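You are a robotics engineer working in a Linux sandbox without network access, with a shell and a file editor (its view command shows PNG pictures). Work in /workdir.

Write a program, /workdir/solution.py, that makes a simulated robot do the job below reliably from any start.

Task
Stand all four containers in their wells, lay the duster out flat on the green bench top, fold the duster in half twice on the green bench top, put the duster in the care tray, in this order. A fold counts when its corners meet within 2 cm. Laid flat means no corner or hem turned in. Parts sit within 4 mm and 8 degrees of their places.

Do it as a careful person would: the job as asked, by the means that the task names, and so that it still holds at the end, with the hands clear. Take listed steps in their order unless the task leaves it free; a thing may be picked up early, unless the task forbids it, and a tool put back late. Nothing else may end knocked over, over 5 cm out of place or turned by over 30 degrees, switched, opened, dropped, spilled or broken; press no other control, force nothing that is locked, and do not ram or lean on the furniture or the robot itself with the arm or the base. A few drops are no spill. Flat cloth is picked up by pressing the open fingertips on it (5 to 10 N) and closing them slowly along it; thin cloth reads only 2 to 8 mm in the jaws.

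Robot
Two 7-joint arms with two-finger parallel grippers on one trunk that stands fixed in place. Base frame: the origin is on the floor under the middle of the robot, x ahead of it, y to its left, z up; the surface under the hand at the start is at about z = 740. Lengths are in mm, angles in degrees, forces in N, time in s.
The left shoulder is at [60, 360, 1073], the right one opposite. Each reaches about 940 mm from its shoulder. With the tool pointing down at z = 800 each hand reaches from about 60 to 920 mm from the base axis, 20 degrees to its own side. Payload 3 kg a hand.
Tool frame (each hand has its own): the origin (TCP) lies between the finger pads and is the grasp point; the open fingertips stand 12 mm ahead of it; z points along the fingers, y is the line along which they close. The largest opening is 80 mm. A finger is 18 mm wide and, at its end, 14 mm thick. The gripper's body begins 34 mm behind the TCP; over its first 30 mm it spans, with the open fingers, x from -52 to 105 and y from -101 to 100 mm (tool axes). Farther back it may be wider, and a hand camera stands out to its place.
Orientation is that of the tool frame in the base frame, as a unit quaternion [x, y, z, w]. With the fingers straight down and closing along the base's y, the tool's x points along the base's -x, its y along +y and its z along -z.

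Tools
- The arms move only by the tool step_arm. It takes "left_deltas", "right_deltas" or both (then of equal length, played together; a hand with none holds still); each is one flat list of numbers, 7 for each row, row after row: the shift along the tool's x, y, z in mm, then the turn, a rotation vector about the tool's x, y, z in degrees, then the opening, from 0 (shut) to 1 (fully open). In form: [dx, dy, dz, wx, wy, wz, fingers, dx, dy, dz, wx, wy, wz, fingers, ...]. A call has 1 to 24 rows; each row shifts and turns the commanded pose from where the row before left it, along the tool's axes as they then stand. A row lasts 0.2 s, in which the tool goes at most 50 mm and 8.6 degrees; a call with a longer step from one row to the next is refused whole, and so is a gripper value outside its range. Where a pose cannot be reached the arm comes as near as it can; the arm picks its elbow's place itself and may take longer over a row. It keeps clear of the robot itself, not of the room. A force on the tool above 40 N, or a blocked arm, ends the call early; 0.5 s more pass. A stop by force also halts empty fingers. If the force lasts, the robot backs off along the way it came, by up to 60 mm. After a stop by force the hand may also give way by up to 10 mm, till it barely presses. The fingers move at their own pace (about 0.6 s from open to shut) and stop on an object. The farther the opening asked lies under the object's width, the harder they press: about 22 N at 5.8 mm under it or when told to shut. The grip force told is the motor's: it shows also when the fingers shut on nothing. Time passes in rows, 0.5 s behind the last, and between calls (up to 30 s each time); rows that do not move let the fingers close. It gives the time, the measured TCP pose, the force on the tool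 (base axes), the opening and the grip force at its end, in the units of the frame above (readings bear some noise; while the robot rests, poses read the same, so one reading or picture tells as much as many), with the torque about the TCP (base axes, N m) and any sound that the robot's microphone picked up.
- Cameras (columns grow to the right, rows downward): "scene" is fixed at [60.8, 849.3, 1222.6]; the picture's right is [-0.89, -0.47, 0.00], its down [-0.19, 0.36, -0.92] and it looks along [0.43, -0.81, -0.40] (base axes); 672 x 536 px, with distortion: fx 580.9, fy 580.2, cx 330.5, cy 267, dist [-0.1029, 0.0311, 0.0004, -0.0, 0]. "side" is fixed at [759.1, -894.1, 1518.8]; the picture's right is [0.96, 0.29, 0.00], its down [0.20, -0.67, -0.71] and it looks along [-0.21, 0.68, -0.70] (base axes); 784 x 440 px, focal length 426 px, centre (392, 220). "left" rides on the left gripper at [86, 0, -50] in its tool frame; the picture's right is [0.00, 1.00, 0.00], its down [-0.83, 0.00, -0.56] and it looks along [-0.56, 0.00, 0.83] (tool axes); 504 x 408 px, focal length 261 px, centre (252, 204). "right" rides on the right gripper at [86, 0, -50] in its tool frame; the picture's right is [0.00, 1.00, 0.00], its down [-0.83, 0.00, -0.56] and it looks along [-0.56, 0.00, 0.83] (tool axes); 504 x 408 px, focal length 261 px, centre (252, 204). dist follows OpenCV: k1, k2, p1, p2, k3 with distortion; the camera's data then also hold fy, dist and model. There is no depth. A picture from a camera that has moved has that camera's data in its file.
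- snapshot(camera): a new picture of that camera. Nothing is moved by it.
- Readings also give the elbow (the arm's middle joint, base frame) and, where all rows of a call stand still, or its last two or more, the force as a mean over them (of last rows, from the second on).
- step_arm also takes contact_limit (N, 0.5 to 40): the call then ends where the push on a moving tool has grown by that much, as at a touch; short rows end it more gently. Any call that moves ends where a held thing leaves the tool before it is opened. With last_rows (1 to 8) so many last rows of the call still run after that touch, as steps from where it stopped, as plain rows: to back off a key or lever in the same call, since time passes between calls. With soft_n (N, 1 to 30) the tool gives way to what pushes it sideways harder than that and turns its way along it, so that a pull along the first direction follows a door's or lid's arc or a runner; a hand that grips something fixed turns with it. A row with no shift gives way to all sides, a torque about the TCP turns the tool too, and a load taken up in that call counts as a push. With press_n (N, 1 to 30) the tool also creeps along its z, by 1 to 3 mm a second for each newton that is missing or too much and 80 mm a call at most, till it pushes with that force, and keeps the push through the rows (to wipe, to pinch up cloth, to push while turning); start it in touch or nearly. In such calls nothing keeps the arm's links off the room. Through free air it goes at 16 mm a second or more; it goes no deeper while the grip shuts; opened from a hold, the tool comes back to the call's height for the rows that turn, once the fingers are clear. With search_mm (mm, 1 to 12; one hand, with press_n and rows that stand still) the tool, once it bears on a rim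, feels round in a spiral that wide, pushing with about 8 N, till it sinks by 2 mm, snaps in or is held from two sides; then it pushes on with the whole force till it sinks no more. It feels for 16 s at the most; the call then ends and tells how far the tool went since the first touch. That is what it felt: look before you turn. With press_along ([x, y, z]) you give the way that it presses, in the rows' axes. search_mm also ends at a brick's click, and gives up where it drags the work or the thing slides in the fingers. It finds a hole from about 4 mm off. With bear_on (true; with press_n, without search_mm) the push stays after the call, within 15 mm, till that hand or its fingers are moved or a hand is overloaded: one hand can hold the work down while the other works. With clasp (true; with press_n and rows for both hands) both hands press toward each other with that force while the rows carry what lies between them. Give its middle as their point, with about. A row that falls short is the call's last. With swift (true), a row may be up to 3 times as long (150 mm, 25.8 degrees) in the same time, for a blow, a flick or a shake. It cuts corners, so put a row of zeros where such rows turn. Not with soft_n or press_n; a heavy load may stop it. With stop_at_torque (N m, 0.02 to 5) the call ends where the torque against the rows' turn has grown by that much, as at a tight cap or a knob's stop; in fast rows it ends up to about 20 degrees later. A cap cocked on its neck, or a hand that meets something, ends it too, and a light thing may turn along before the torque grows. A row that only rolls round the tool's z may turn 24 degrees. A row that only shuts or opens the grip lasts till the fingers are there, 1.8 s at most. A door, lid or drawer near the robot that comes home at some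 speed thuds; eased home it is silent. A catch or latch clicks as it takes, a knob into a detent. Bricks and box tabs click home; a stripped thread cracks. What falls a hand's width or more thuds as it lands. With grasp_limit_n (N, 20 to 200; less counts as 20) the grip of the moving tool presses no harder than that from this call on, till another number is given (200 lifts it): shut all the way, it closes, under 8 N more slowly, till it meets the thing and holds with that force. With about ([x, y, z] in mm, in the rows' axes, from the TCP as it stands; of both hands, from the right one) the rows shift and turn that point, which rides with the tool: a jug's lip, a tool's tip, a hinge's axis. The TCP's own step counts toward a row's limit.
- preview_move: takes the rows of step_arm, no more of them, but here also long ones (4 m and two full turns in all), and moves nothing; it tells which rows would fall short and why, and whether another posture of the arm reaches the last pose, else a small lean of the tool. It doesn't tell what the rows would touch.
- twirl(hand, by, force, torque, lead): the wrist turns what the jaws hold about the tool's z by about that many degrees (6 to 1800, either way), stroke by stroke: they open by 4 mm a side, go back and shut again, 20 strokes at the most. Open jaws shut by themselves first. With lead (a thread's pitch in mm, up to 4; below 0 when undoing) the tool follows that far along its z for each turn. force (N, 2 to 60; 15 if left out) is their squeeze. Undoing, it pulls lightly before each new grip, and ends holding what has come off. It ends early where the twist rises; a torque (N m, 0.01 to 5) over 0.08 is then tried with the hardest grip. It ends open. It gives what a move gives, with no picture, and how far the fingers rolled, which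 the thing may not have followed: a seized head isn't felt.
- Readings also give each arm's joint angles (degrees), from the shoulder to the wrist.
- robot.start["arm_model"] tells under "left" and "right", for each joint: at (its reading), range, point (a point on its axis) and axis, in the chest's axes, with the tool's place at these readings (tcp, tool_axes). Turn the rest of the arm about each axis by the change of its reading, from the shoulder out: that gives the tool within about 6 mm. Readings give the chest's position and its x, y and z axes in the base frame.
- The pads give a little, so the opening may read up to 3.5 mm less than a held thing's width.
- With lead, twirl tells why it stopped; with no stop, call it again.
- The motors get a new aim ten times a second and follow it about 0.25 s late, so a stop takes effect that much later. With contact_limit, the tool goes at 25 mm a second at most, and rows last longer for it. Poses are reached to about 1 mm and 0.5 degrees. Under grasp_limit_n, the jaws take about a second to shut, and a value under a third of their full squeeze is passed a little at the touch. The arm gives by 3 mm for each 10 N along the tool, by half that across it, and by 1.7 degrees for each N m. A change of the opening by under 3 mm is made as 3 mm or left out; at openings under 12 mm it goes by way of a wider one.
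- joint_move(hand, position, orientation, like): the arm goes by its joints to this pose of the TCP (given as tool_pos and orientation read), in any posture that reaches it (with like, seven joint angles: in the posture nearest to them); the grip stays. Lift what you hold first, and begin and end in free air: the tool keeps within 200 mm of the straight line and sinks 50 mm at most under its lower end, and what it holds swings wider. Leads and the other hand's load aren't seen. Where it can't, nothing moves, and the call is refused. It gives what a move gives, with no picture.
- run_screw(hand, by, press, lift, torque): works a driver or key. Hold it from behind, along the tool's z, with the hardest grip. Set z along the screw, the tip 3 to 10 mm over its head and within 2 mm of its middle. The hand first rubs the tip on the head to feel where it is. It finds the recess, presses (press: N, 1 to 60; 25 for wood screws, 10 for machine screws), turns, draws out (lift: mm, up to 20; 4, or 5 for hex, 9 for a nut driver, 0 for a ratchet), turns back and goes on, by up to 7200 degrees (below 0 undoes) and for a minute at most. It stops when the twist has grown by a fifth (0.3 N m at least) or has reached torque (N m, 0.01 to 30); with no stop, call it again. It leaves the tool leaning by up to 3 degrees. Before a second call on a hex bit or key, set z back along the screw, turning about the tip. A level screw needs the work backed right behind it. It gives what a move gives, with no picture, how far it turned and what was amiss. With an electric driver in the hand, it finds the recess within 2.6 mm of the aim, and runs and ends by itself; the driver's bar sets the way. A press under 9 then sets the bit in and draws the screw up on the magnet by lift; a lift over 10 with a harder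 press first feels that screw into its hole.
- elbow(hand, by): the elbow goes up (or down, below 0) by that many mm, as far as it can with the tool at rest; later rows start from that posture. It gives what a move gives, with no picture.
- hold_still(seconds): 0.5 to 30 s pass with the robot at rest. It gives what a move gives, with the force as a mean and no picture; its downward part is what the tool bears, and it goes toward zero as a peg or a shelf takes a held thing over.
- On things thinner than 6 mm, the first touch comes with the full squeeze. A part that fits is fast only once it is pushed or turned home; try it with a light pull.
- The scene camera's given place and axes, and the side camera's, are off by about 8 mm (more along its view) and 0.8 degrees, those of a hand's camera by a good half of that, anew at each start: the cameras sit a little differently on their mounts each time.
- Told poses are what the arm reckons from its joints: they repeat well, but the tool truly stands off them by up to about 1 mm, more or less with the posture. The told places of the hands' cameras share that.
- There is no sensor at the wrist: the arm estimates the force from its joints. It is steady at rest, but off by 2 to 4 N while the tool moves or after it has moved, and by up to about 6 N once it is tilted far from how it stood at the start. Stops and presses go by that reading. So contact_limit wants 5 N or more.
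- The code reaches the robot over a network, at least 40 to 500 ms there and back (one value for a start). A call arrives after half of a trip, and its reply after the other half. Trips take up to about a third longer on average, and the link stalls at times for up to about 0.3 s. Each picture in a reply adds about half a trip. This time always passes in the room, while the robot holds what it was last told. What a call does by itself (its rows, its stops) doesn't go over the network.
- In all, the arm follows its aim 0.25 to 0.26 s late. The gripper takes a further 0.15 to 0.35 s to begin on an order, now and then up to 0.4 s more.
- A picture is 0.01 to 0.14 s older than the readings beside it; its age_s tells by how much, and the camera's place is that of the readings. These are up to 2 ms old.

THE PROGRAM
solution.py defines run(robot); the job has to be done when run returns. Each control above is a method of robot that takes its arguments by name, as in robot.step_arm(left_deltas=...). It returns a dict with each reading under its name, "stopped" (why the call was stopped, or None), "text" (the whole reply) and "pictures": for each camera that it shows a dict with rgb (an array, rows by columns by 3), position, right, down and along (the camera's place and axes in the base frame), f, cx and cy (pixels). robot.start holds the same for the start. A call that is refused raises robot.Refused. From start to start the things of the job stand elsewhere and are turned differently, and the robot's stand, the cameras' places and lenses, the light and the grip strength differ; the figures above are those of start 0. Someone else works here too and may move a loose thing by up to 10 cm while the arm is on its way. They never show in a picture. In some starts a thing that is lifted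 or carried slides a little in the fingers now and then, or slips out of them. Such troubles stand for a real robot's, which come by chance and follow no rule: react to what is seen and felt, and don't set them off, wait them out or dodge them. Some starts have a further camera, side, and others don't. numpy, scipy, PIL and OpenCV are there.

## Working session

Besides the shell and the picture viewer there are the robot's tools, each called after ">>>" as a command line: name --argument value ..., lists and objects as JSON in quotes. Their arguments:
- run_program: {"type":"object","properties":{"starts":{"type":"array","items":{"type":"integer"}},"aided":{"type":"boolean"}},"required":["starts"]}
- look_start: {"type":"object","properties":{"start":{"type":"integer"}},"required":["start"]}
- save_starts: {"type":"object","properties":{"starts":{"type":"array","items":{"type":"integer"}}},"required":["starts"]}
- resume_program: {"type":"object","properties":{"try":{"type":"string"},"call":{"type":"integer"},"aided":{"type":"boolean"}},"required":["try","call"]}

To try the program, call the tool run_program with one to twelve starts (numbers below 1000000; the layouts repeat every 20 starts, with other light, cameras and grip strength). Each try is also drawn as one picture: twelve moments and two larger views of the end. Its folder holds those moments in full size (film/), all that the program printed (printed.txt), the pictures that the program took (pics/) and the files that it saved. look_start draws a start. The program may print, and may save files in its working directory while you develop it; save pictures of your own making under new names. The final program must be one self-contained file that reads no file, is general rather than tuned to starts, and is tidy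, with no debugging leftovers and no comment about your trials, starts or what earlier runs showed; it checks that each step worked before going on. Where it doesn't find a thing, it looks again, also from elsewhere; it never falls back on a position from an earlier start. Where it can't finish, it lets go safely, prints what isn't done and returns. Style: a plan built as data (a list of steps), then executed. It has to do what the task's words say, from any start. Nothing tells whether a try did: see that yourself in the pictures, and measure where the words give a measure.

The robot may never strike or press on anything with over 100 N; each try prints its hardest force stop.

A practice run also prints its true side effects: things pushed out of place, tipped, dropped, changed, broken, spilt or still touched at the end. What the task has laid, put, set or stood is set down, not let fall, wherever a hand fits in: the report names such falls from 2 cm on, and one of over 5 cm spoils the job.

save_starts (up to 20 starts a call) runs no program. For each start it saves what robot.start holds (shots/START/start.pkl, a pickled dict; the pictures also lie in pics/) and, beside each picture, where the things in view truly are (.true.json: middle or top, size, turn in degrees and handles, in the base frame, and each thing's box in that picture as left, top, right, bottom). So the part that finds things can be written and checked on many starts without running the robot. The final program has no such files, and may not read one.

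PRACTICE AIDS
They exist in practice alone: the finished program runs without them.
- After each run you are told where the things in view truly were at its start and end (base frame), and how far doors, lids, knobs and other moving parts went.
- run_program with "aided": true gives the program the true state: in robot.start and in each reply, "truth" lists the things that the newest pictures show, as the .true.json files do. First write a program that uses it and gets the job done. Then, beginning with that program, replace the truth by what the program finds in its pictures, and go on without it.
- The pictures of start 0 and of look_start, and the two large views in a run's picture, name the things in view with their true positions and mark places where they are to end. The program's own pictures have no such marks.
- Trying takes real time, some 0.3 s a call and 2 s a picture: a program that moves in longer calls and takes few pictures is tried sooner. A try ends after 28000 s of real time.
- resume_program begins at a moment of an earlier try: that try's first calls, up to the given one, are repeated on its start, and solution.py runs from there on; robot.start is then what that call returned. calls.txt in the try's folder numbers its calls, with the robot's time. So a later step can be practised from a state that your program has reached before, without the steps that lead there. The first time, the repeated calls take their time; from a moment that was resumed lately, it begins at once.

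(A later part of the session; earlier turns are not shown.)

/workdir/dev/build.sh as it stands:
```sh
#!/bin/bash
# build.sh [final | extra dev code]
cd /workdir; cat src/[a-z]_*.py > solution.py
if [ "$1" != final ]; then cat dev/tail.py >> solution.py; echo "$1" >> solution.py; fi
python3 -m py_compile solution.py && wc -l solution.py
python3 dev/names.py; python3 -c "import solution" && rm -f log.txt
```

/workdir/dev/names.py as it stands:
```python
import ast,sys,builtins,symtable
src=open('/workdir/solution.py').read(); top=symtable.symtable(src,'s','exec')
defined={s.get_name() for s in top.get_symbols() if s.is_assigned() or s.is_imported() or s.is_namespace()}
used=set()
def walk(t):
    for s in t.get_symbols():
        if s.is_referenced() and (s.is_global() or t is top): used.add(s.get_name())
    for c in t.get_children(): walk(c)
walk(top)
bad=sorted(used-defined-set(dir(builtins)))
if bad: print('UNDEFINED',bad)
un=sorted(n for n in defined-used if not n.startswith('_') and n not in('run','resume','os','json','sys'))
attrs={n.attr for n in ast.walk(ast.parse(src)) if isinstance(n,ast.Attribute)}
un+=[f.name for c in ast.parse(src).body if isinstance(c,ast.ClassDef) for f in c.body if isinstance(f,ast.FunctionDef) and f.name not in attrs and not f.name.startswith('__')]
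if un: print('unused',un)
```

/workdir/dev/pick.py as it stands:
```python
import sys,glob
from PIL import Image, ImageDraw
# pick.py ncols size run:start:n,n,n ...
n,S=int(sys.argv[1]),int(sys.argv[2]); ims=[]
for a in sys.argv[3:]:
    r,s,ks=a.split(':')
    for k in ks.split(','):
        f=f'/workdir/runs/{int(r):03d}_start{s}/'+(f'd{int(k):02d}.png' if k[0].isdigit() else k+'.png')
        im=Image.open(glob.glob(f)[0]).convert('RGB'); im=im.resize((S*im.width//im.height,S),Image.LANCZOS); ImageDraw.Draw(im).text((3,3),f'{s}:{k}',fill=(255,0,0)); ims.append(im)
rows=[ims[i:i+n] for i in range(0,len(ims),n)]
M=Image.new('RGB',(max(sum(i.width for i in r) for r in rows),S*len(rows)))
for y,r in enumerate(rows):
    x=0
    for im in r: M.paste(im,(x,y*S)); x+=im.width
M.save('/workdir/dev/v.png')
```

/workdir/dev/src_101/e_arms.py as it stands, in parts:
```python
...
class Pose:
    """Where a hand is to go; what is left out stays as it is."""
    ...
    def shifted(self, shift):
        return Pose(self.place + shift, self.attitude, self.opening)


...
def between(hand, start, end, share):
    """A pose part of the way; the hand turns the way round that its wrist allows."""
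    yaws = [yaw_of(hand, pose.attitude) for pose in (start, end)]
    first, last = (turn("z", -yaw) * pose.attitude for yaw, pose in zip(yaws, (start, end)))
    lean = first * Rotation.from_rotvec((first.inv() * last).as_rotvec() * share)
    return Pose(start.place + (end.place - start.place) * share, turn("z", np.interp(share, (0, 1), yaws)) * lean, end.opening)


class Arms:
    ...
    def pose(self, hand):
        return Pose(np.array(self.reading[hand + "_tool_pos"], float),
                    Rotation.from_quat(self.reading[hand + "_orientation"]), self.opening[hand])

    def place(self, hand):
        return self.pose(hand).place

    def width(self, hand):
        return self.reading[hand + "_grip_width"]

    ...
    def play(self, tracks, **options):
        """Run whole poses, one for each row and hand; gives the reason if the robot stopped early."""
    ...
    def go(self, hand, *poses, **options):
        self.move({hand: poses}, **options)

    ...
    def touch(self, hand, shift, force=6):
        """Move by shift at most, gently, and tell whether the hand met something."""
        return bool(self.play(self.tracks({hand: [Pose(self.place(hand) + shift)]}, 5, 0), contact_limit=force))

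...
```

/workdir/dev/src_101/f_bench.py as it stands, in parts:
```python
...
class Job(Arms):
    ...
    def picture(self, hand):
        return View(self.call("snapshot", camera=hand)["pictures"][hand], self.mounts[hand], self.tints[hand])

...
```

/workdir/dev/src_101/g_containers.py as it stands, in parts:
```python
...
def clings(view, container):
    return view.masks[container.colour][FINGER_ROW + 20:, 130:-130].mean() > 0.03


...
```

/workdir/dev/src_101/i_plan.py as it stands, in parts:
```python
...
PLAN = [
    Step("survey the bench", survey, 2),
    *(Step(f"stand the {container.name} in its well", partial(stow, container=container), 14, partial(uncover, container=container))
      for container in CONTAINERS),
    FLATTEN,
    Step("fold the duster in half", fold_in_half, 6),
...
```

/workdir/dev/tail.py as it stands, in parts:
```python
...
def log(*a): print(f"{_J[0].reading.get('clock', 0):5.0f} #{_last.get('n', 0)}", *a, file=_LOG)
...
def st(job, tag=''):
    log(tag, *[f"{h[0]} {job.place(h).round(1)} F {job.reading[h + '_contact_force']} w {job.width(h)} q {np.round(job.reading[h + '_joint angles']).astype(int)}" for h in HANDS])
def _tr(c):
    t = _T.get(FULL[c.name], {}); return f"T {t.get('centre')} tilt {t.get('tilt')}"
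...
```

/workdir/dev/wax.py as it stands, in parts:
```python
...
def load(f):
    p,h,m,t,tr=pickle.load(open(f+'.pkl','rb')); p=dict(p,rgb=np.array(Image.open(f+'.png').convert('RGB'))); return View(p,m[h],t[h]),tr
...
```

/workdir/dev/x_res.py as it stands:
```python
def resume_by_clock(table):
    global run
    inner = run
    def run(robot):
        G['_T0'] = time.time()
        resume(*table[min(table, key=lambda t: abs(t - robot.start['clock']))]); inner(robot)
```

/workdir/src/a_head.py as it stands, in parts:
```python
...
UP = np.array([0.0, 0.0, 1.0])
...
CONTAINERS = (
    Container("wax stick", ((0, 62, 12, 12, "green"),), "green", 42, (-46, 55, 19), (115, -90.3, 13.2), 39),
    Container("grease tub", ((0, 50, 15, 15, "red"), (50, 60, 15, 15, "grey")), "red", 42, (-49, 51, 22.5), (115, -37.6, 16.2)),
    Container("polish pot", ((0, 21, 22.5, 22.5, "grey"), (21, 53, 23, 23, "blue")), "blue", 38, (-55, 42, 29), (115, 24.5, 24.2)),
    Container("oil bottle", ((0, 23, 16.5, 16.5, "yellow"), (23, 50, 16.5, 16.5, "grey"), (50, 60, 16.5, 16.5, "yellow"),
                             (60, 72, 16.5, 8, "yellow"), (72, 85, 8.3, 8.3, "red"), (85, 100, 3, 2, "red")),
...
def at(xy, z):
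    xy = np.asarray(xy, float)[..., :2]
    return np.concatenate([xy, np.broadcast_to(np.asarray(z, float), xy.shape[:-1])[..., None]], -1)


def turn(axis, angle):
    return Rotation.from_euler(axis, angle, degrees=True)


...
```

```bash
cd /workdir; ls runs/108_start98/s0[7-9]*.png runs/108_start98/s1[0-3]*.png | xargs -n1 basename | tr '\n' ' '; sed -n 31,56p runs/108_start98/log.txt | cut -c1-200; grep -n "def set_down" -B2 -A50 src/g_containers.py
```

```text
s071.png s073.png s077.png s085.png s093.png s101.png s108.png s110.png s113.png s116.png s119.png s121.png s123.png s126.png s130.png s134.png s137.png s139.png   127 #71 pick polish pot left [643. 225. 778.] yaw -45 lean 0 True merit 20
  130 #73   again polish pot mid [642.9 224.5 766.5] m 0.97 was 0.96 T [642.0, 225.0, 766.0] tilt 0
  136 #75   touch False [642.5 225.1 777.5] [0.8, 0.8, 0.4]
  140 #78   picked w 45.6
  147 #81   touch True [461.3  59.6 776.8] [-0.3, 0.9, -0.6]
  160 #89   touch True [460.3  59.7 776.6] [-0.5, 0.1, -0.5]
  174 #97   touch True [461.3  59.9 776.5] [1.2, 0.1, -0.1]
  182 #102 == setback in 'stand the polish pot in its well': the polish pot clings to the fingers
  189 #104   touch True [462.2  59.3 776.5] [-0.9, -1.7, 1.0]
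  198 #108   sight polish pot [749.  199.2 740. ]  0.53 T [598.0, 106.0, 1092.0] 22
  198 #108   sight oil bottle none [756.0, 77.0, 790.0]
  201 #110   sight polish pot [725.1 178.6 740. ]  0.47 T [447.0, 105.0, 1092.0] 22
  201 #110   sight oil bottle none [756.0, 77.0, 790.0]
  209 #113   sight polish pot none [414.0, 528.0, 1052.0]
  209 #113   sight oil bottle [755.8  76.7 740. ]  0.78 T [756.0, 77.0, 790.0] 
  217 #116   sight polish pot [983.3 348.7 740. ]  0.61 T [626.0, 176.0, 1119.0] 2
  217 #116   sight oil bottle [756.9  75.2 740. ]  0.80 T [756.0, 77.0, 790.0] 
  224 #119   sight polish pot none [415.0, 526.0, 1050.0]
  224 #119   sight oil bottle none [756.0, 77.0, 790.0]
  228 #121   sight polish pot none [415.0, 526.0, 1050.0]
  228 #121   sight oil bottle [756.5  76.8 740. ]  0.79 T [756.0, 77.0, 790.0] 
  231 #123   sight polish pot none [415.0, 526.0, 1049.0]
  231 #123   sight oil bottle [757.3  76.8 740. ]  0.82 T [756.0, 77.0, 790.0] 
  246 #128    joint_move left [-4.1, -31.7, -20.0, 149.8, -11.6, 60.7, -75.5] [ 400.4  519.8 1059.5]
  250 #130   inspect polish pot mid [1019.9  312.8  746.4] axis [0.91, -0.09, -0.41] m 0.98 T [628.0, 403.0, 993.0] tilt 39
  250 #130 == setback in 'stand the polish pot in its well': there is no room to take the polish pot
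135-
136-
137:def set_down_pose(job, grasp, container, scene, views):
138-    """A hand pose that leaves the container on a free piece of bench, handy for the right hand."""
139-    seen, hand = scene[container], grasp.hand
140-    others = [item for item in scene.items() if item[0] != container]
141-    obstacles = job.obstacles(others)
142-    foot_in_hand, axis_in_hand = grasp.pose.attitude.inv().apply([seen.foot - grasp.pose.place, seen.axis])
143-    spots = np.array(list(product(np.arange(job.front + 70, job.wall - 130, 20), np.arange(-200, job.end - 70, 20))))
144-    ring = np.array([radius * towards(angle) for radius in (0, 20, 38, 55) for angle in range(0, 360, 30)])
145-    free = np.zeros(len(spots))
146-    for view in views:
147-        pixels = view.project(at(spots[:, None] + ring, BENCH_Z))
148-        free = np.maximum(free, ((view.sample(view.masks["bench"], pixels) > 0.5) & view.shows(pixels)).mean(1))
149-    gap = np.min([job.tray.distance(spots)] + [norm(spots - other.foot[:2]) for _, other in others], 0)
150-    remote = np.maximum(norm(spots - SHOULDER["right"][:2]) - 680, 0)
151-    worth = 600 * free + np.minimum(gap, 140) - remote - norm(spots - [job.front + 170, 50]) / 10
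152-    for spot in spots[np.argsort(-worth)][:min(250, np.sum((free > 0.95) & (gap > 50)))]:
153-        poses = []
154-        for yaw in range(0, 360, 15):
155-            rotation = turn("z", yaw) * grasp.landing
156-            axis, fingers = rotation.apply([axis_in_hand, UP])
157-            foot = at(spot, BENCH_Z) if grasp.stands else at(spot, BENCH_Z + container.radius) - axis * 30
158-            outward = fingers[2] < -0.94 or unit(fingers[:2]) @ unit(spot - SHOULDER[hand][:2]) > 0.5
159-            if outward and (grasp.stands or can_stand_up(job, container, Sighting(at(foot, BENCH_Z + container.radius), unit(at(axis, 0)), 1), obstacles)):
160-                poses.append(Pose(foot - rotation.apply(foot_in_hand), rotation, grasp.pose.opening))
161-        merits = [merit(job, hand, pose, obstacles) for pose in poses]
162-        if max(merits, default=-np.inf) > -np.inf:
163-            return poses[np.argmax(merits)]
164-    return None
165-
166-
167-def shift(job, container, options, scene, views):
168-    """Move the container to a free piece of bench, standing it up if the grip allows."""
169-    for grasp in options[:6]:
170-        pose = set_down_pose(job, grasp, container, scene, views)
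171-        if pose:
172-            pick_up(job, grasp, container, scene[container])
173-            set_down(job, grasp.hand, container, pose)
174-            return
175-    raise Setback(f"there is no free place for the {container.name}")
176-
177-
178-def pick_up(job, grasp, container, seen):
179-    """Look again from just above, take hold and lift.
180-
181-    Gives the pose in which the hand closed, and where the camera saw the container's foot then, in tool axes.
182-    """
183-    hand = grasp.hand
184-    job.park(OTHER[hand])
185-    job.travel({hand: grasp.pose.shifted(UP * HOVER)}, rest=1)
186-    close = find_again(job.picture(hand), container, seen)
187-    if close.match < max(seen.match - 0.25, 0.45) or norm(close.foot - seen.foot) > 20 or close.axis @ seen.axis < 0.95:
--
216-
217-
218:def set_down(job, hand, container, pose):
219-    for _ in range(3):
220-        job.travel({hand: replace(pose.shifted(UP * HOVER), opening=0)}, job.place(hand)[2])
221-        job.go(hand, Pose(pose.place + UP * 25), step=30, rest=1)
222-        job.touch(hand, -UP * 29)
223-        let_off(job, hand, pose.opening, pose.place[2] + HOVER)
224-        if not clings(job.picture(hand), container):
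225-            return
226-        job.go(hand, Pose(opening=0), rest=2)
227-    raise Setback(f"the {container.name} clings to the fingers")
228-
229-
230-def held_foot(job, view, container, seat):
231-    """Where the foot of the container in the right hand is; it may have slid since it sat at seat."""
232-    hand = job.pose("right")
233-    foot, axis = hand.place + hand.attitude.apply(seat), hand.attitude.apply(-UP)
234-    slid, match = fit_container(view, container, lambda slid: (foot - axis * slid[0], axis), [0], [8], FOOT)
235-    if match < 0.5:
236-        raise Setback(f"the {container.name} does not sit right in the fingers")
237-    return foot - axis * slid[0]
238-
239-
240-def insert(job, container, seat):
241-    """Bring the container over its well, aim by a picture that shows both, and feel it down to the bottom."""
242-    for _ in range(3):
243-        above = Pose(at(job.well(container), CARRY_Z + container.grip_height), attitude(job.tray.angle + 90), 0)
244-        job.travel({"right": above}, above.place[2], rest=1)
245-        view = job.picture("right")
246-        if job.track_tray(view) < 10:
247-            break
248-    for height in (30, 12, 12):
249-        offset = at(job.well(container), TRAY_TOP + height) - held_foot(job, view, container, seat)
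250-        aim = Pose(job.place("right") + offset, above.attitude)
251-        job.go("right", aim, step=25, rest=2)
252-        if norm(offset[:2]) < 5 and height < 30:
253-            break
254-        view = job.picture("right")
255-        job.track_tray(view)
256-    bottom = aim.place[2] - height - (TRAY_TOP - TRAY_FLOOR)
257-    met = job.touch("right", at(aim.place, bottom - 6) - job.place("right"))
258-    if job.place("right")[2] > bottom + 6:
259-        job.play({"right": [job.pose("right")] * 6}, press_n=8, search_mm=5)
260-        if job.place("right")[2] < bottom + 16:
261-            job.play({"right": [job.pose("right")] * 8}, press_n=8, soft_n=3)
262-    if not met or job.place("right")[2] > bottom + 6 or not job.holds("right"):
263-        job.go("right", Pose(at(job.place("right"), above.place[2])), step=25)
264-        raise Setback(f"the {container.name} did not go into its well")
265-    let_off(job, "right", job.width("right") + 17, above.place[2])
266-    view = job.picture("right")
267-    if clings(view, container):
268-        job.go("right", Pose(opening=0), rest=2)
```

```bash
cd /workdir; python3 dev/pick.py 3 420 108:98:s073,s077,s085,s093,s101,s130; sed -n 186,217p src/g_containers.py; grep -n "def clings" -A14 src/*.py; grep -n "def let_off" -A16 src/*.py; sed -n 76,106p runs/108_start98/calls.txt; cat runs/108_start98/printed.txt | head
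```

```text
    close = find_again(job.picture(hand), container, seen)
    if close.match < max(seen.match - 0.25, 0.45) or norm(close.foot - seen.foot) > 20 or close.axis @ seen.axis < 0.95:
        raise Setback(f"the {container.name} is not where it was")
    swing = turn("z", heading(close.axis) - heading(seen.axis) if seen.lies else 0)
    pose = Pose(close.foot + swing.apply(grasp.pose.place - seen.foot), swing * grasp.pose.attitude, grasp.pose.opening)
    job.go(hand, pose.shifted(UP * 65), step=30)
    if job.touch(hand, pose.place - job.place(hand), 9) and norm(job.place(hand) - pose.place) > 5:
        raise Setback(f"something is in the way of the {container.name}")
    job.go(hand, Pose(opening=0), rest=1)
    if abs(job.width(hand) - grasp.width) > 4:
        job.go(hand, Pose(opening=pose.opening), rest=2)
        raise Setback(f"the fingers missed the {container.name}")
    foot, closed = close.foot, job.pose(hand)
    if close.stands:
        xy, _ = fit_container(job.picture(hand), container, lambda xy: (at(xy, foot[2]), UP), foot[:2], [2, 2], FOOT)
        foot = at(xy if norm(xy - closed.place[:2]) < 5 else closed.place, foot[2])
    job.go(hand, Pose(at(pose.place, CARRY_Z + container.grip_height)), step=25)
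    return pose, closed.attitude.inv().apply(foot - closed.place)


def let_off(job, hand, opening, height):
    """Open the fingers, turn them a little in case the container clings to a pad, and rise to this height."""
    job.go(hand, Pose(opening=opening), rest=3)
    pose = job.pose(hand)
    job.go(hand, Pose(pose.place - UP, turn("z", 12) * pose.attitude), pose, rest=1)
    job.go(hand, Pose(at(pose.place, height)), step=30, rest=1)


def clings(view, container):
    return view.masks[container.colour][FINGER_ROW + 20:, 130:-130].mean() > 0.03


src/g_containers.py:214:def clings(view, container):
src/g_containers.py-215-    return view.masks[container.colour][FINGER_ROW + 20:, 130:-130].mean() > 0.03
src/g_containers.py-216-
src/g_containers.py-217-
src/g_containers.py-218-def set_down(job, hand, container, pose):
src/g_containers.py-219-    for _ in range(3):
src/g_containers.py-220-        job.travel({hand: replace(pose.shifted(UP * HOVER), opening=0)}, job.place(hand)[2])
src/g_containers.py-221-        job.go(hand, Pose(pose.place + UP * 25), step=30, rest=1)
src/g_containers.py-222-        job.touch(hand, -UP * 29)
src/g_containers.py-223-        let_off(job, hand, pose.opening, pose.place[2] + HOVER)
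src/g_containers.py-224-        if not clings(job.picture(hand), container):
src/g_containers.py-225-            return
src/g_containers.py-226-        job.go(hand, Pose(opening=0), rest=2)
src/g_containers.py-227-    raise Setback(f"the {container.name} clings to the fingers")
src/g_containers.py-228-
src/g_containers.py:206:def let_off(job, hand, opening, height):
src/g_containers.py-207-    """Open the fingers, turn them a little in case the container clings to a pad, and rise to this height."""
src/g_containers.py-208-    job.go(hand, Pose(opening=opening), rest=3)
src/g_containers.py-209-    pose = job.pose(hand)
src/g_containers.py-210-    job.go(hand, Pose(pose.place - UP, turn("z", 12) * pose.attitude), pose, rest=1)
src/g_containers.py-211-    job.go(hand, Pose(at(pose.place, height)), step=30, rest=1)
src/g_containers.py-212-
src/g_containers.py-213-
src/g_containers.py-214-def clings(view, container):
src/g_containers.py-215-    return view.masks[container.colour][FINGER_ROW + 20:, 130:-130].mean() > 0.03
src/g_containers.py-216-
src/g_containers.py-217-
src/g_containers.py-218-def set_down(job, hand, container, pose):
src/g_containers.py-219-    for _ in range(3):
src/g_containers.py-220-        job.travel({hand: replace(pose.shifted(UP * HOVER), opening=0)}, job.place(hand)[2])
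src/g_containers.py-221-        job.go(hand, Pose(pose.place + UP * 25), step=30, rest=1)
src/g_containers.py-222-        job.touch(hand, -UP * 29)
76 137.9 s step_arm
77 138.3 s snapshot
78 140.5 s step_arm
79 142.7 s step_arm
80 144.3 s step_arm
81 146.6 s step_arm
82 148.7 s step_arm
83 150.6 s step_arm
84 152.4 s step_arm
85 152.7 s snapshot
86 155.4 s step_arm
87 156.4 s step_arm
88 158.0 s step_arm
89 160.3 s step_arm
90 162.3 s step_arm
91 164.2 s step_arm
92 166.0 s step_arm
93 166.3 s snapshot
94 168.5 s step_arm
95 169.7 s step_arm
96 171.3 s step_arm
97 173.6 s step_arm
98 175.7 s step_arm
99 177.5 s step_arm
100 179.3 s step_arm
101 179.6 s snapshot
102 181.8 s step_arm
103 183.6 s step_arm
104 189.2 s step_arm
105 191.1 s step_arm
106 194.7 s step_arm
last done: stand the grease tub in its well; setbacks 15; end 849s real 768s cpu 188
```

View /workdir/dev/v.png

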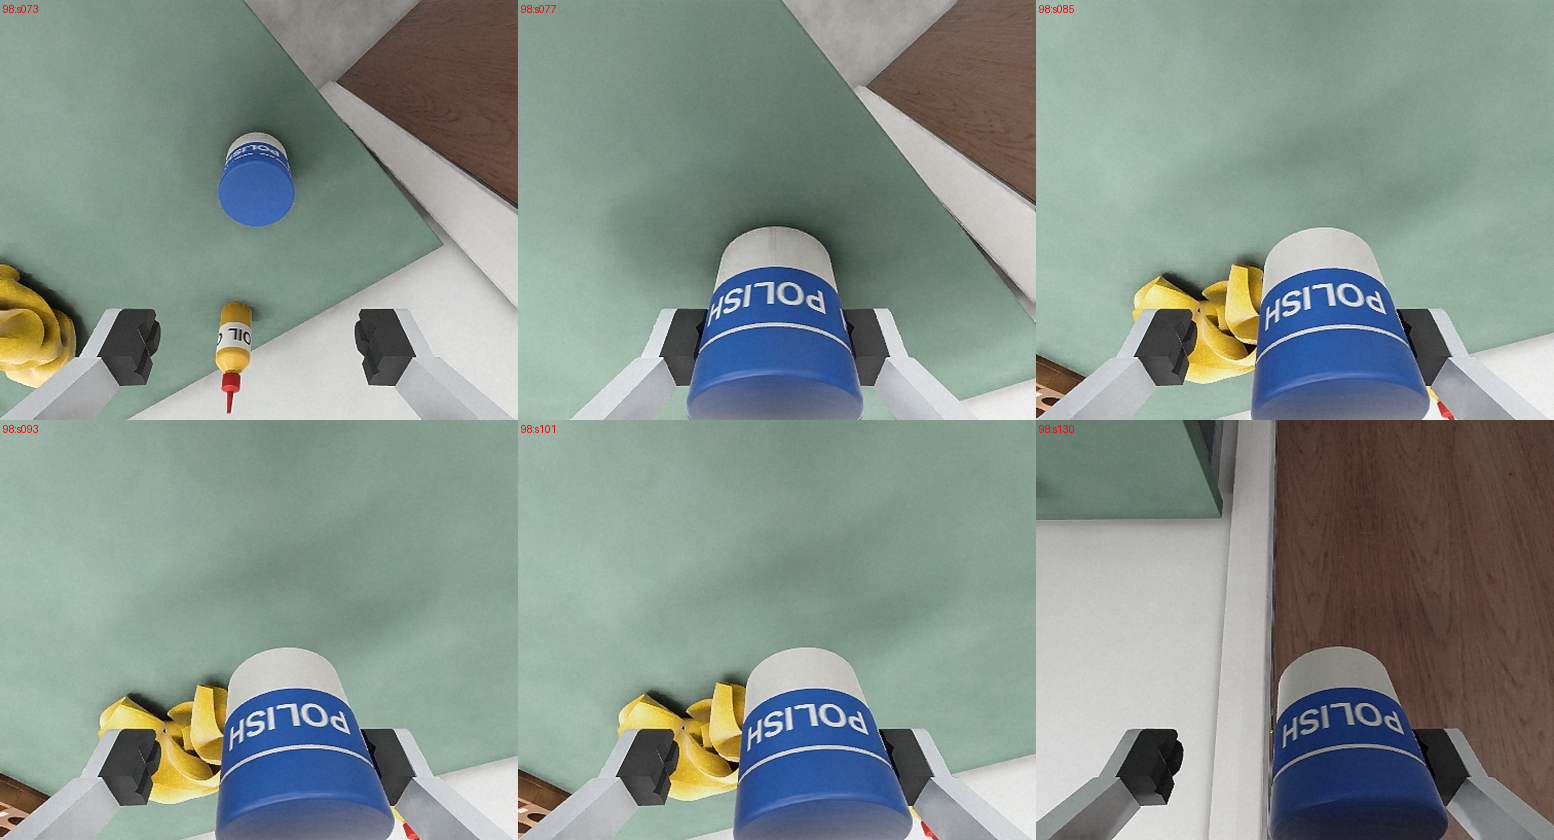

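```bash
cd /workdir; grep -n "def touch" -A14 src/e_arms.py; cat src/i_plan.py | sed -n 24,90p; sed -n 264,275p src/g_containers.py; cat > dev/x_cling.py <<'EOF'
VAR = json.load(open('/workdir/dev/variants.json')); _k = int(open('/workdir/dev/counter').read()); _v = VAR[_k % len(VAR)]
def exp(job):
    open('/workdir/dev/counter', 'w').write(str(_k + 1)); log('VARIANT', _v)
    c = CONTAINERS[2]; hand = 'left'; job.opening['left'] = job.width('left'); top = job.place(hand)[2]
    log('clings', clings(job.picture(hand), c), _tr(c)); st(job, 'start')
    job.go(hand, Pose(at(job.place(hand), 803)), step=30, rest=1)
    met = job.touch(hand, -UP * 29); st(job, f'touch {met}')
    for k in range(_v['n']):
        p = job.pose(hand); job.go(hand, Pose(p.place - UP * _v['dz']), rest=2, slack=np.inf); st(job, f'down {k}')
    job.picture(hand); log(_tr(c))
    job.go(hand, Pose(at(job.place(hand), top)), step=30, rest=1)
    log('clings', clings(job.picture(hand), c), _tr(c))
object.__setattr__(PLAN[3], 'do', exp); del PLAN[4:]
EOF
echo '[{"n":5,"dz":2}]' > dev/variants.json; echo 0 > dev/counter
dev/build.sh "$(cat dev/x_res.py dev/x_cling.py)
resume_by_clock({152: ('108_start98', 3)}); LIMIT=500; MAXSB=1"
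```

```text
158:    def touch(self, hand, shift, force=6):
159-        """Move by shift at most, gently, and tell whether the hand met something."""
160-        return bool(self.play(self.tracks({hand: [Pose(self.place(hand) + shift)]}, 5, 0), contact_limit=force))
161-
162-    def shut_pressing(self, hands, force):
163-        """Press the open fingertips on what is under them and shut them slowly along it."""
164-        for _ in range(3):
165-            openings = {hand: np.interp(range(16), (7, 13), (min(self.opening[hand], self.width(hand)), 0)) for hand in hands}
166-            tracks = {hand: [replace(self.pose(hand), opening=opening) for opening in openings[hand]] for hand in hands}
167-            if not self.play(tracks, press_n=force):
168-                return
169-            self.opening.update({hand: self.width(hand) for hand in hands})
170-


def run(robot):
    job, setbacks, index = Job(robot), Counter(), 0
    while index < len(PLAN):
        step = PLAN[index]
        job.retrying = setbacks[step] > 0
        try:
            if step.remedy and job.retrying and setbacks[step] % 2 == 0:
                step.remedy(job)
            step.do(job)
            print(f"done: {step.what}")
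            index += 1
        except (Setback, robot.Refused) as trouble:
            print(f"setback in '{step.what}': {trouble}")
            with suppress(Setback, robot.Refused):
                job.let_go()
            setbacks[step] += 1
            if setbacks[step] >= step.tries or (step is FLATTEN and job.reading["clock"] > PATIENCE):
                print("not done: " + "; ".join(step.what for step in PLAN[index:]))
                return
            if isinstance(trouble, Unfolded):
                index = PLAN.index(FLATTEN)
        raise Setback(f"the {container.name} did not go into its well")
    let_off(job, "right", job.width("right") + 17, above.place[2])
    view = job.picture("right")
    if clings(view, container):
        job.go("right", Pose(opening=0), rest=2)
        raise Setback(f"the {container.name} clings to the fingers")
    if not stands_in_well(job, view, container):
        raise Setback(f"the {container.name} is not seen in its well")


def stands_in_well(job, view, container):
    showing = container.slice(TRAY_TOP - TRAY_FLOOR, container.height)
2102 solution.py
unused ['load_state']
```

>>> resume_program --try "108_start98" --call 85 --aided true

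```text
start 98: the program ran to its end; ended at 169 s after 12 calls; force stops 0; side effects: ca polish is still touched; picture: runs/109_start98/film.png
truly, at the start (base frame, mm): light oil bottle middle [756.0, 77.0, 790.0], turned -45.0 degrees; metal polish pot middle [642.0, 225.0, 766.0], turned -124.0 degrees; grease tub middle [446.0, 138.0, 770.0], turned -174.0 degrees; wax stick middle [588.0, -13.0, 771.0], turned 153.0 degrees; duster middle [587.0, -112.0, 762.0], its own corners [[590.0, -110.0, 741.0], [526.0, -20.0, 760.0], [516.0, -166.0, 760.0], [624.0, -250.0, 741.0]], 27% lying open; green bench top top [560.0, -185.0, 740.0], turned 90.0 degrees; care tray top [454.0, -500.0, 748.0], turned 90.0 degrees; light switch rocker middle [834.0, 100.0, 1193.0], turned to 7.0 degrees (shut -7.0, open 7.0); care tray middle [485.0, -500.0, 754.0], turned -90.0 degrees; door lever middle [872.0, 461.0, 1021.0], turned to -0.0 degrees (shut 0.0, open 40.0)
truly, at the end (base frame, mm): light oil bottle middle [756.0, 77.0, 790.0], turned -45.0 degrees; metal polish pot middle [468.0, 71.0, 878.0], turned -109.0 degrees; grease tub middle [601.0, -539.0, 778.0], turned -114.0 degrees; wax stick middle [601.0, -590.0, 779.0], turned -147.0 degrees; duster middle [587.0, -112.0, 760.0], its own corners [[590.0, -110.0, 741.0], [522.0, -22.0, 762.0], [517.0, -166.0, 759.0], [624.0, -250.0, 741.0]], 27% lying open; green bench top top [560.0, -185.0, 740.0], turned 90.0 degrees; care tray top [454.0, -500.0, 748.0], turned 90.0 degrees; care tray middle [485.0, -500.0, 754.0], turned -90.0 degrees
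truly, parts that move: light switch rocker turns from -7 (shut) to 7 (open) degrees: 7 at the start, 7 to 7 on the way, 7 at the end; door lever turns from 0 (shut) to 40 (open) degrees: -0 at the start, -0 to -0 on the way, -0 at the end
last done: stand the polish pot in its well; setbacks 0; end 168s real 16s cpu 2
```

```bash
cd /workdir; d=$(ls -d runs/* | tail -1); cut -c1-130 $d/log.txt; grep -n "def let_go" -A32 src/*.py
```

```text
  153 #67 == done: survey the bench
  153 #67 == done: stand the wax stick in its well
  153 #67 == done: stand the grease tub in its well
  153 #67 VARIANT {'n': 5, 'dz': 2}
  153 #68 clings True T [467.0, 71.0, 878.0] tilt 1
  153 #68 start l [461.1  60.9 887.5] F [0.7, -0.9, -3.1] w 69.4 q [ 18  10  19 137  -7  33  12] r [ 399.9 -519.9 1060.3] F [-1.7,
  158 #70   touch True [461.8  61.4 776.5] [0.8, -1.1, 0.8]
  158 #70 touch True l [461.8  61.4 776.5] F [0.8, -1.1, 0.8] w 69.7 q [ 23  27  12 135 -17  19  20] r [ 399.9 -520.  1060.3] F [-
  159 #71 down 0 l [461.3  61.3 776.2] F [-1.0, -0.3, 5.2] w 69.7 q [ 23  27  11 135 -18  19  20] r [ 399.8 -520.  1060.4] F [-0.9
  160 #72 down 1 l [461.7  60.9 776.1] F [-1.6, 1.3, 9.7] w 69.9 q [ 23  27  11 135 -18  19  20] r [ 399.7 -520.  1060.4] F [-0.8,
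  162 #73 down 2 l [461.6  60.1 776.1] F [-2.0, 2.3, 13.2] w 69.9 q [ 24  27  11 135 -18  19  20] r [ 399.6 -519.9 1060.4] F [-0.8
  163 #74 down 3 l [462.   59.9 775.9] F [-2.4, 2.4, 17.2] w 69.9 q [ 24  27  10 135 -18  19  21] r [ 399.5 -519.9 1060.5] F [-0.7
  165 #75 down 4 l [462.6  60.5 775.6] F [-2.7, 1.8, 19.6] w 69.9 q [ 24  27  10 135 -19  19  21] r [ 399.5 -520.  1060.5] F [-0.7
  165 #76 T [468.0, 71.0, 767.0] tilt 2
  168 #79 clings True T [468.0, 71.0, 878.0] tilt 0
  168 #79 == done: stand the polish pot in its well
src/f_bench.py:111:    def let_go(self):
src/f_bench.py-112-        """Set down whatever the hands hold, gently, and take them out of the way."""
src/f_bench.py-113-        self.play({hand: [self.pose(hand)] * 5 for hand in HANDS})
src/f_bench.py-114-        holding = sorted((hand for hand in HANDS if self.holds(hand)), key=lambda hand: self.place(hand)[2])
src/f_bench.py-115-        if len(holding) == 2 and self.place(holding[1])[2] - self.place(holding[0])[2] > 60:
src/f_bench.py-116-            self.go(holding.pop(0), Pose(opening=FULL_OPENING), rest=2)
src/f_bench.py-117-        for hand in HANDS:
src/f_bench.py-118-            if hand not in holding:
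src/f_bench.py-119-                self.park(hand)
src/f_bench.py-120-        if holding and len(self.stowed) == len(CONTAINERS):
src/f_bench.py-121-            self.put_down_duster(holding)
src/f_bench.py-122-        elif holding:
src/f_bench.py-123-            self.touch(holding[0], at([0, 0], BENCH_Z + 14 - self.place(holding[0])[2]))
src/f_bench.py-124-            self.play(self.tracks({holding[0]: [Pose(opening=min(self.width(holding[0]) + 24, FULL_OPENING))]}, 30, 2))
src/f_bench.py-125-        for hand in holding:
src/f_bench.py-126-            self.park(hand)
src/f_bench.py-127-
src/f_bench.py-128-    def put_down_duster(self, hands):
src/f_bench.py-129-        """Lower the duster that these hands hold and let it go; if it hangs, draw it out well on the bench."""
src/f_bench.py-130-        middle = np.mean([self.place(hand) for hand in hands], 0)
src/f_bench.py-131-        landing = np.array([np.clip(middle[0], self.front + 170, self.front + 250), self.middle_y(170, -120)])
src/f_bench.py-132-        hangs, ways = middle[2] > BENCH_Z + 130, {}
src/f_bench.py-133-        for hand in hands:
src/f_bench.py-134-            place, upright = self.place(hand), attitude(yaw_of(hand, self.pose(hand).attitude))
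src/f_bench.py-135-            over = place + at(landing - middle[:2], 0) * hangs + [0, 130 * (len(hands) - 1) * hangs, 0]
src/f_bench.py-136-            down = at(over + [0, 220 * (2 - len(hands)) * hangs, 0], min(place[2], TRAY_TOP + 20))
src/f_bench.py-137-            ways[hand] = [Pose(at(over, min(place[2], 1130))), leaning(hand, Pose(down, upright)), Pose(opening=FULL_OPENING)]
src/f_bench.py-138-        self.play(self.tracks(ways, 30, 3))
src/f_bench.py-139-        self.rise(hands, 150)
src/f_bench.py-140-
src/f_bench.py-141-
src/f_bench.py-142-def survey(job):
src/f_bench.py-143-    """Find the bench's edges and the tray, and learn from several views of them how the hand cameras sit."""
```

```bash
cd /workdir; grep -l "clings to" runs/*/log.txt | head -20; grep -h "clings to" runs/*/log.txt | cut -c1-120 | head; grep -n "class Container" -A75 src/c_things.py | head -120; grep -c "pick polish" runs/0[6-9]*/log.txt runs/108*/log.txt | awk -F: '{s+=$2} END {print s}'
```

```text
runs/091_start88/log.txt
runs/108_start98/log.txt
  160 #102 == setback in 'stand the grease tub in its well': the grease tub clings to the fingers
  182 #102 == setback in 'stand the polish pot in its well': the polish pot clings to the fingers
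245
```

```bash
cd /workdir; sed -n 1,75p src/c_things.py; grep -n "CONTAINERS = " -A12 src/*.py; sed -n 20,45p runs/091_start88/log.txt | grep -v sight | cut -c1-200
```

```text
# ---------------------------------------------------------------- finding the tray and the containers

def snap_to_edges(view, outline, start, sigma, reaches, find_edges):
    """Adjust a model's values until its outline(values) -> (points, outward points) lies on the picture's edges.

    Gives the values, the outline's pixels, and which of these lie on an edge.
    """
    values = np.array(start, float)
    for reach in reaches:
        points, outer = outline(values)
        pixels = view.project(points)
        normals = unit(view.project(outer) - pixels)
        found, strength = find_edges(pixels, normals, reach)
        used = view.shows(pixels) & (strength > 3)

        def gaps(trial):
            return np.sum((view.project(outline(trial, values)[0]) - found) * normals, -1)

        fit = least_squares(lambda trial: np.r_[gaps(trial)[used] / 0.5, (trial - start) / sigma], values, loss="cauchy", x_scale=sigma)
        on_edge, values = used & (abs(gaps(fit.x)) < 1), fit.x
    return values, pixels, on_edge


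@dataclass
class Tray:
    middle: np.ndarray
    angle: float
    lift: float = 0.0       # how much higher than it is the tray seems in the picture it was fitted to

    def spot(self, local):
        local = np.asarray(local, float)
        return self.middle + local[..., :1] * towards(self.angle) + local[..., 1:2] * towards(self.angle + 90)

    def local(self, xy):
        offset = np.asarray(xy, float)[..., :2] - self.middle
        return np.stack([offset @ towards(self.angle), offset @ towards(self.angle + 90)], -1)

    def distance(self, xy):
        return norm(np.maximum(abs(self.local(xy)) - TRAY_HALF, 0))


def rough_tray(view, area, angles):
    """The best match of the tray's shape with the wood seen inside area = (x0, y0, x1, y1)."""
    pitch = 3.0
    xs, ys = np.arange(area[0], area[2], pitch), np.arange(area[1], area[3], pitch)
    pixels = view.project(at(np.stack(np.meshgrid(xs, ys, indexing="ij"), -1), TRAY_TOP - 6))
    wood, bench = (view.sample(view.masks[name], pixels) * view.shows(pixels) for name in ("wood", "bench"))
    offsets = np.stack(np.meshgrid(*[np.arange(-70, 71) * pitch] * 2, indexing="ij"), -1)
    best = (-np.inf, None)
    for angle in angles:
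        gap = Tray(np.zeros(2), angle).distance(offsets)
        inner, band = (gap == 0).astype(np.float32), ((gap > 0) & (gap < 20)).astype(np.float32)
        score = cv2.filter2D(wood - bench, -1, inner - band, borderType=cv2.BORDER_CONSTANT) / (inner + band).sum()
        i, j = np.unravel_index(score.argmax(), score.shape)
        if score[i, j] > best[0]:
            best = (score[i, j], Tray(np.array([xs[i], ys[j]]), angle))
    return best[1] if best[0] > 0.3 else None


def fit_tray(view, guess, free_wells):
    """The tray's pose from its silhouette and the rims of its empty wells, and how much of those was seen."""
    eye = guess.local(view.place)
    ring = np.stack([towards(a) for a in range(0, 360, 8)])
    local = [np.array(well[:2]) + well[2] * ring for well in free_wells]
    outward, heights = [ring] * len(local), [np.full(len(ring), TRAY_TOP)] * len(local)
    for normal in np.array([[1, 0], [-1, 0], [0, 1], [0, -1]]):
        side = (normal + np.outer(np.linspace(-0.9, 0.9, 25), across(normal))) * TRAY_HALF
        local.append(side)
        outward.append(np.tile(normal, (len(side), 1)))
        heights.append(np.full(len(side), BENCH_Z if (eye - side[0]) @ normal > 0 else TRAY_TOP))
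    local, outward, heights = map(np.concatenate, (local, outward, heights))

    def outline(values, _=None):
        tray = Tray(values[:2], values[2])
src/a_head.py:90:CONTAINERS = (
src/a_head.py-91-    Container("wax stick", ((0, 62, 12, 12, "green"),), "green", 42, (-46, 55, 19), (115, -90.3, 13.2), 39),
src/a_head.py-92-    Container("grease tub", ((0, 50, 15, 15, "red"), (50, 60, 15, 15, "grey")), "red", 42, (-49, 51, 22.5), (115, -37.6, 16.2)),
src/a_head.py-93-    Container("polish pot", ((0, 21, 22.5, 22.5, "grey"), (21, 53, 23, 23, "blue")), "blue", 38, (-55, 42, 29), (115, 24.5, 24.2)),
src/a_head.py-94-    Container("oil bottle", ((0, 23, 16.5, 16.5, "yellow"), (23, 50, 16.5, 16.5, "grey"), (50, 60, 16.5, 16.5, "yellow"),
src/a_head.py-95-                             (60, 72, 16.5, 8, "yellow"), (72, 85, 8.3, 8.3, "red"), (85, 100, 3, 2, "red")),
src/a_head.py-96-              "red", 84, (-48, 56, 22), (115, 86.9, 17.7)),
src/a_head.py-97-)
src/a_head.py-98-
src/a_head.py-99-
src/a_head.py-100-class Setback(Exception):
src/a_head.py-101-    """A step did not go as it should and is to be tried again."""
src/a_head.py-102-
   71 #48 pick wax stick right [532.8 -41.5 782. ] yaw 30 lean 0 True merit 33
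   77 #51   again wax stick mid [530.8 -41.6 771. ] m 0.94 was 0.94 T [531.0, -40.0, 771.0] tilt 0
   82 #53   touch False [530.9 -41.6 781.7] [0.1, 0.9, 0.0]
   86 #56   picked w 23.2
   90 #58   held seat [-1.6 -0.2 41.9] foot-tcp [  0.3   1.3 -41.7] mid [ 749.4 -441.3  893.9] T [750.0, -442.0, 894.0] 0 well [ 750.8 -439.1] lift -3.5 share 0.78
   92 #60   held seat [-1.6 -0.2 41.9] foot-tcp [  0.3   1.8 -41.5] mid [ 751.1 -437.7  828.9] T [751.0, -439.0, 829.0] 0 well [ 750.6 -440.5] lift 0.1 share 1.03
   96 #62   touch True [ 751.4 -441.4  789.7] [2.0, 1.8, 0.3]
  101 #66   in well wax stick True [751.0, -441.0, 779.0] 0 tray [635.0, -350.0, 754.0]
  101 #66 == done: stand the wax stick in its well
  110 #71 pick grease tub left [683.6 308.9 782. ] yaw -45 lean 0 True merit 20
  114 #73   again grease tub mid [683.7 308.4 770. ] m 0.94 was 0.84 T [682.0, 308.0, 770.0] tilt 0
  119 #75   touch False [684.8 308.6 781.5] [1.4, -1.1, -2.1]
  122 #78   picked w 29.0
  128 #81   touch True [531.5 -39.3 784.3] [-0.4, -0.5, -1.3]
  140 #89   touch True [529.3 -40.  784.2] [0.0, -0.6, -1.1]
```

```bash
cd /workdir; cat > dev/x_cling.py <<'EOF'
def exp(job):
    c = CONTAINERS[2]; hand = 'left'; job.opening['left'] = job.width('left'); top = job.place(hand)[2]
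    log('clings', clings(job.picture(hand), c), _tr(c)); st(job, 'start')
    for v in json.load(open('/workdir/dev/variants.json')):
        log('VARIANT', v)
        job.go(hand, Pose(opening=0), rest=2)
        job.go(hand, Pose(at(job.place(hand), 803)), step=30, rest=1)
        met = job.touch(hand, -UP * 29); p = job.pose(hand)
        q = p.shifted(-UP * v['dz'])
        rows = [between(hand, p, q, s) for s in (.33, .66, 1, 1, 1)] + [replace(q, opening=70)] * 6
        q = rows[-1]
        for ax, a in v.get('turns', []):
            r = Pose(q.place, q.attitude * turn(ax, a), 70); rows += [between(hand, rows[-1], r, s) for s in (.33, .66, 1)]
        if v.get('turns'): rows += [between(hand, rows[-1], q, s) for s in (.33, .66, 1)]
        log(job.play({hand: rows})); st(job, 'open')
        job.picture(hand); log(_tr(c))
        job.go(hand, Pose(at(job.place(hand), top)), step=30, rest=1)
        stuck = clings(job.picture(hand), c); log('clings', stuck, _tr(c))
        if not stuck: break
object.__setattr__(PLAN[3], 'do', exp); del PLAN[4:]
EOF
echo '[{"dz":4},{"dz":8},{"dz":13},{"dz":8,"turns":[["z",20],["z",0],["z",-20]]},{"dz":8,"turns":[["x",10],["x",-10]]},{"dz":8,"turns":[["y",10],["y",-10]]}]' > dev/variants.json; echo 0 > dev/counter
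dev/build.sh "$(cat dev/x_res.py dev/x_cling.py)
resume_by_clock({152: ('108_start98', 3)}); LIMIT=500; MAXSB=1"
```

```text
2109 solution.py
unused ['load_state']
```

>>> resume_program --try "108_start98" --call 85 --aided true

```text
start 98: the program ran to its end; ended at 170 s after 10 calls; force stops 1, the hardest at 40 N; side effects: ca polish is still touched; picture: runs/110_start98/film.png
truly, at the start (base frame, mm): light oil bottle middle [756.0, 77.0, 790.0], turned -45.0 degrees; metal polish pot middle [642.0, 225.0, 766.0], turned -124.0 degrees; grease tub middle [446.0, 138.0, 770.0], turned -174.0 degrees; wax stick middle [588.0, -13.0, 771.0], turned 153.0 degrees; duster middle [587.0, -112.0, 762.0], its own corners [[590.0, -110.0, 741.0], [526.0, -20.0, 760.0], [516.0, -166.0, 760.0], [624.0, -250.0, 741.0]], 27% lying open; green bench top top [560.0, -185.0, 740.0], turned 90.0 degrees; care tray top [454.0, -500.0, 748.0], turned 90.0 degrees; light switch rocker middle [834.0, 100.0, 1193.0], turned to 7.0 degrees (shut -7.0, open 7.0); care tray middle [485.0, -500.0, 754.0], turned -90.0 degrees; door lever middle [872.0, 461.0, 1021.0], turned to -0.0 degrees (shut 0.0, open 40.0)
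truly, at the end (base frame, mm): light oil bottle middle [756.0, 77.0, 790.0], turned -45.0 degrees; metal polish pot middle [446.0, 36.0, 767.0], turned -112.0 degrees; grease tub middle [601.0, -539.0, 778.0], turned -114.0 degrees; wax stick middle [601.0, -590.0, 779.0], turned -147.0 degrees; duster middle [587.0, -112.0, 760.0], its own corners [[590.0, -110.0, 741.0], [522.0, -22.0, 762.0], [517.0, -166.0, 759.0], [624.0, -250.0, 741.0]], 27% lying open; green bench top top [560.0, -185.0, 740.0], turned 90.0 degrees; care tray top [454.0, -500.0, 748.0], turned 90.0 degrees; care tray middle [485.0, -500.0, 754.0], turned -90.0 degrees
truly, parts that move: light switch rocker turns from -7 (shut) to 7 (open) degrees: 7 at the start, 7 to 7 on the way, 7 at the end; door lever turns from 0 (shut) to 40 (open) degrees: -0 at the start, -0 to -0 on the way, -0 at the end
TIME
last done: stand the grease tub in its well; setbacks 1; end 170s real 15s cpu 1
```

```bash
cd /workdir; d=$(ls -d runs/* | tail -1); cut -c1-100 $d/log.txt | tail -n +4
```

```text
  153 #68 clings True T [467.0, 71.0, 878.0] tilt 1
  153 #68 start l [460.9  60.8 887.5] F [0.7, -0.9, -3.1] w 69.4 q [ 18  10  19 137  -7  33  12] r [
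  153 #68 VARIANT {'dz': 4}
  160 #71   touch True [461.7  61.1 776.5] [-0.4, -0.3, -0.3]
  163 #72 None
  163 #72 open l [461.6  61.4 773.9] F [-0.6, 0.7, 4.1] w 69.9 q [ 23  27  11 135 -18  19  20] r [ 3
  163 #73 T [466.0, 69.0, 772.0] tilt 18
  165 #75 clings True T [467.0, 72.0, 876.0] tilt 1
  165 #75 VARIANT {'dz': 8}
  170 #77   STOP stopped in row 4 (left hand): the force on the tool passed its limit at 40 N (the r
  170 #77 == setback in 'stand the polish pot in its well': stopped in row 4 (left hand): the force 
```

```bash
cd /workdir; d=$(ls -d runs/* | tail -1); grep STOP $d/log.txt; ls $d $d/film; tail -12 $d/calls.txt; sed -n 1,66p src/e_arms.py
```

```text
  170 #77   STOP stopped in row 4 (left hand): the force on the tool passed its limit at 40 N (the readings are from after the  [461.3  60.8 805.4] [ 399.8 -520.1 1060.3]
runs/110_start98:
calls.txt
film
film.png
log.txt
pics
printed.txt
s068.pkl
s068.png
s073.pkl
s073.png
s075.pkl
s075.png
solution.py

runs/110_start98/film:
00_152s.png
01_152s.png
02_152s.png
03_163s.png
04_163s.png
05_163s.png
06_163s.png
07_163s.png
08_163s.png
09_170s.png
10_170s.png
11_170s.png
84 152.4 s step_arm
85 152.7 s snapshot
86 153.2 s snapshot
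87 155.5 s step_arm
88 157.2 s step_arm
89 159.5 s step_arm
90 162.9 s step_arm
91 163.2 s snapshot
92 165.4 s step_arm
93 165.7 s snapshot
94 168.3 s step_arm
95 170.0 s step_arm

# ---------------------------------------------------------------- moving the arms

@dataclass
class Pose:
    """Where a hand is to go; what is left out stays as it is."""
    place: np.ndarray = None
    attitude: Rotation = None
    opening: float = None

    def shifted(self, shift):
        return Pose(self.place + shift, self.attitude, self.opening)


def stretch(hand, pose):
    """How far the wrist is from the shoulder."""
    return norm(pose.place - pose.attitude.apply([0, 0, WRIST]) - SHOULDER[hand])


def leaning(hand, pose):
    """The pose with the fingers leant away from the shoulder as far as it takes to reach it."""
    axis = at(-across(unit((pose.place - SHOULDER[hand])[:2])), 0)
    for angle in range(0, 32, 2):
        leant = Pose(pose.place, Rotation.from_rotvec(axis * angle, degrees=True) * pose.attitude, pose.opening)
        if stretch(hand, leant) < WRIST_REACH:
            break
    return leant


def yaw_of(hand, rotation):
    return wrap(heading(rotation.apply([0, 1, 0])) - 90, YAW_MIDDLE[hand])


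def between(hand, start, end, share):
    """A pose part of the way; the hand turns the way round that its wrist allows."""
    yaws = [yaw_of(hand, pose.attitude) for pose in (start, end)]
    first, last = (turn("z", -yaw) * pose.attitude for yaw, pose in zip(yaws, (start, end)))
    lean = first * Rotation.from_rotvec((first.inv() * last).as_rotvec() * share)
    return Pose(start.place + (end.place - start.place) * share, turn("z", np.interp(share, (0, 1), yaws)) * lean, end.opening)


class Arms:
    def __init__(self, robot):
        self.robot = robot
        self.reading = dict(robot.start)
        self.opening = {hand: FULL_OPENING for hand in HANDS}
        self.wall = np.inf

    def pose(self, hand):
        return Pose(np.array(self.reading[hand + "_tool_pos"], float),
                    Rotation.from_quat(self.reading[hand + "_orientation"]), self.opening[hand])

    def place(self, hand):
        return self.pose(hand).place

    def width(self, hand):
        return self.reading[hand + "_grip_width"]

    def holds(self, hand):
        return self.opening[hand] == 0 and self.width(hand) > 0.6

    def call(self, tool, **arguments):
        reply = getattr(self.robot, tool)(**arguments)
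        self.reading.update(reply)
        return reply
```

```bash
cd /workdir; python3 dev/pick.py 3 420 110:98:s068,s073,s075
```

```text
(no output)
```

View /workdir/dev/v.png

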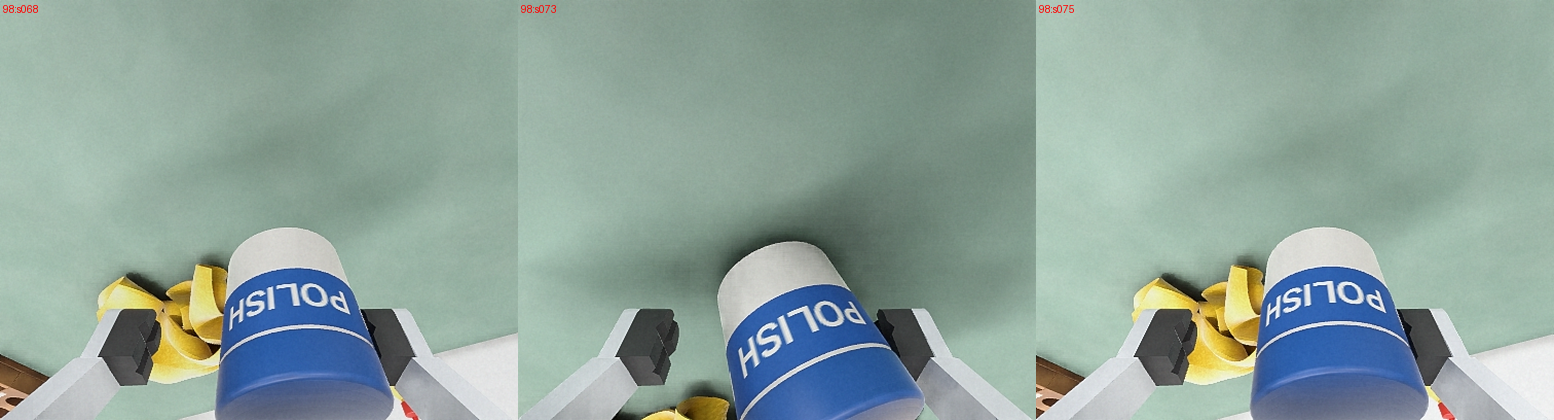

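```bash
cd /workdir; cat > dev/x_cling.py <<'EOF'
VAR = json.load(open('/workdir/dev/variants.json')); _k = int(open('/workdir/dev/counter').read()); v = VAR[_k % len(VAR)]
def exp(job):
    open('/workdir/dev/counter', 'w').write(str(_k + 1)); log('VARIANT', v)
    c = CONTAINERS[2]; hand = 'left'; job.opening['left'] = job.width('left'); top = job.place(hand)[2]
    job.go(hand, Pose(at(job.place(hand), 803)), step=30, rest=1)
    for k in range(4):
        job.go(hand, Pose(opening=0), rest=2); w = job.width(hand)
        met = job.touch(hand, -UP * 29); p = job.pose(hand)
        q = p.shifted(-UP * v['dz'])
        rows = [between(hand, p, q, s) for s in (.33, .66, 1, 1, 1)] + [replace(q, opening=v.get('w', 70))] * 6
        q = rows[-1]
        for ax, a in v.get('turns', []):
            r = Pose(q.place, q.attitude * turn(ax, a), q.opening); rows += [between(hand, rows[-1], r, s) for s in (.33, .66, 1)]
        if v.get('turns'): rows += [between(hand, rows[-1], q, s) for s in (.33, .66, 1)]
        log('w', w, 'z', p.place[2], job.play({hand: rows})); st(job, 'open')
        job.picture(hand); log(_tr(c))
        job.go(hand, Pose(at(job.place(hand), 794)), step=5, rest=3)
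        job.picture(hand); log('risen', _tr(c))
        if _T['metal polish pot']['centre'][2] < 770: break
object.__setattr__(PLAN[3], 'do', exp); del PLAN[4:]
EOF
echo '[{"dz":8},{"dz":8,"w":80},{"dz":4,"turns":[["z",20],["z",0],["z",-20]]},{"dz":12}]' > dev/variants.json; echo 0 > dev/counter
dev/build.sh "$(cat dev/x_res.py dev/x_cling.py)
resume_by_clock({152: ('108_start98', 3)}); LIMIT=500; MAXSB=1"
```

```text
2109 solution.py
unused ['load_state']
```

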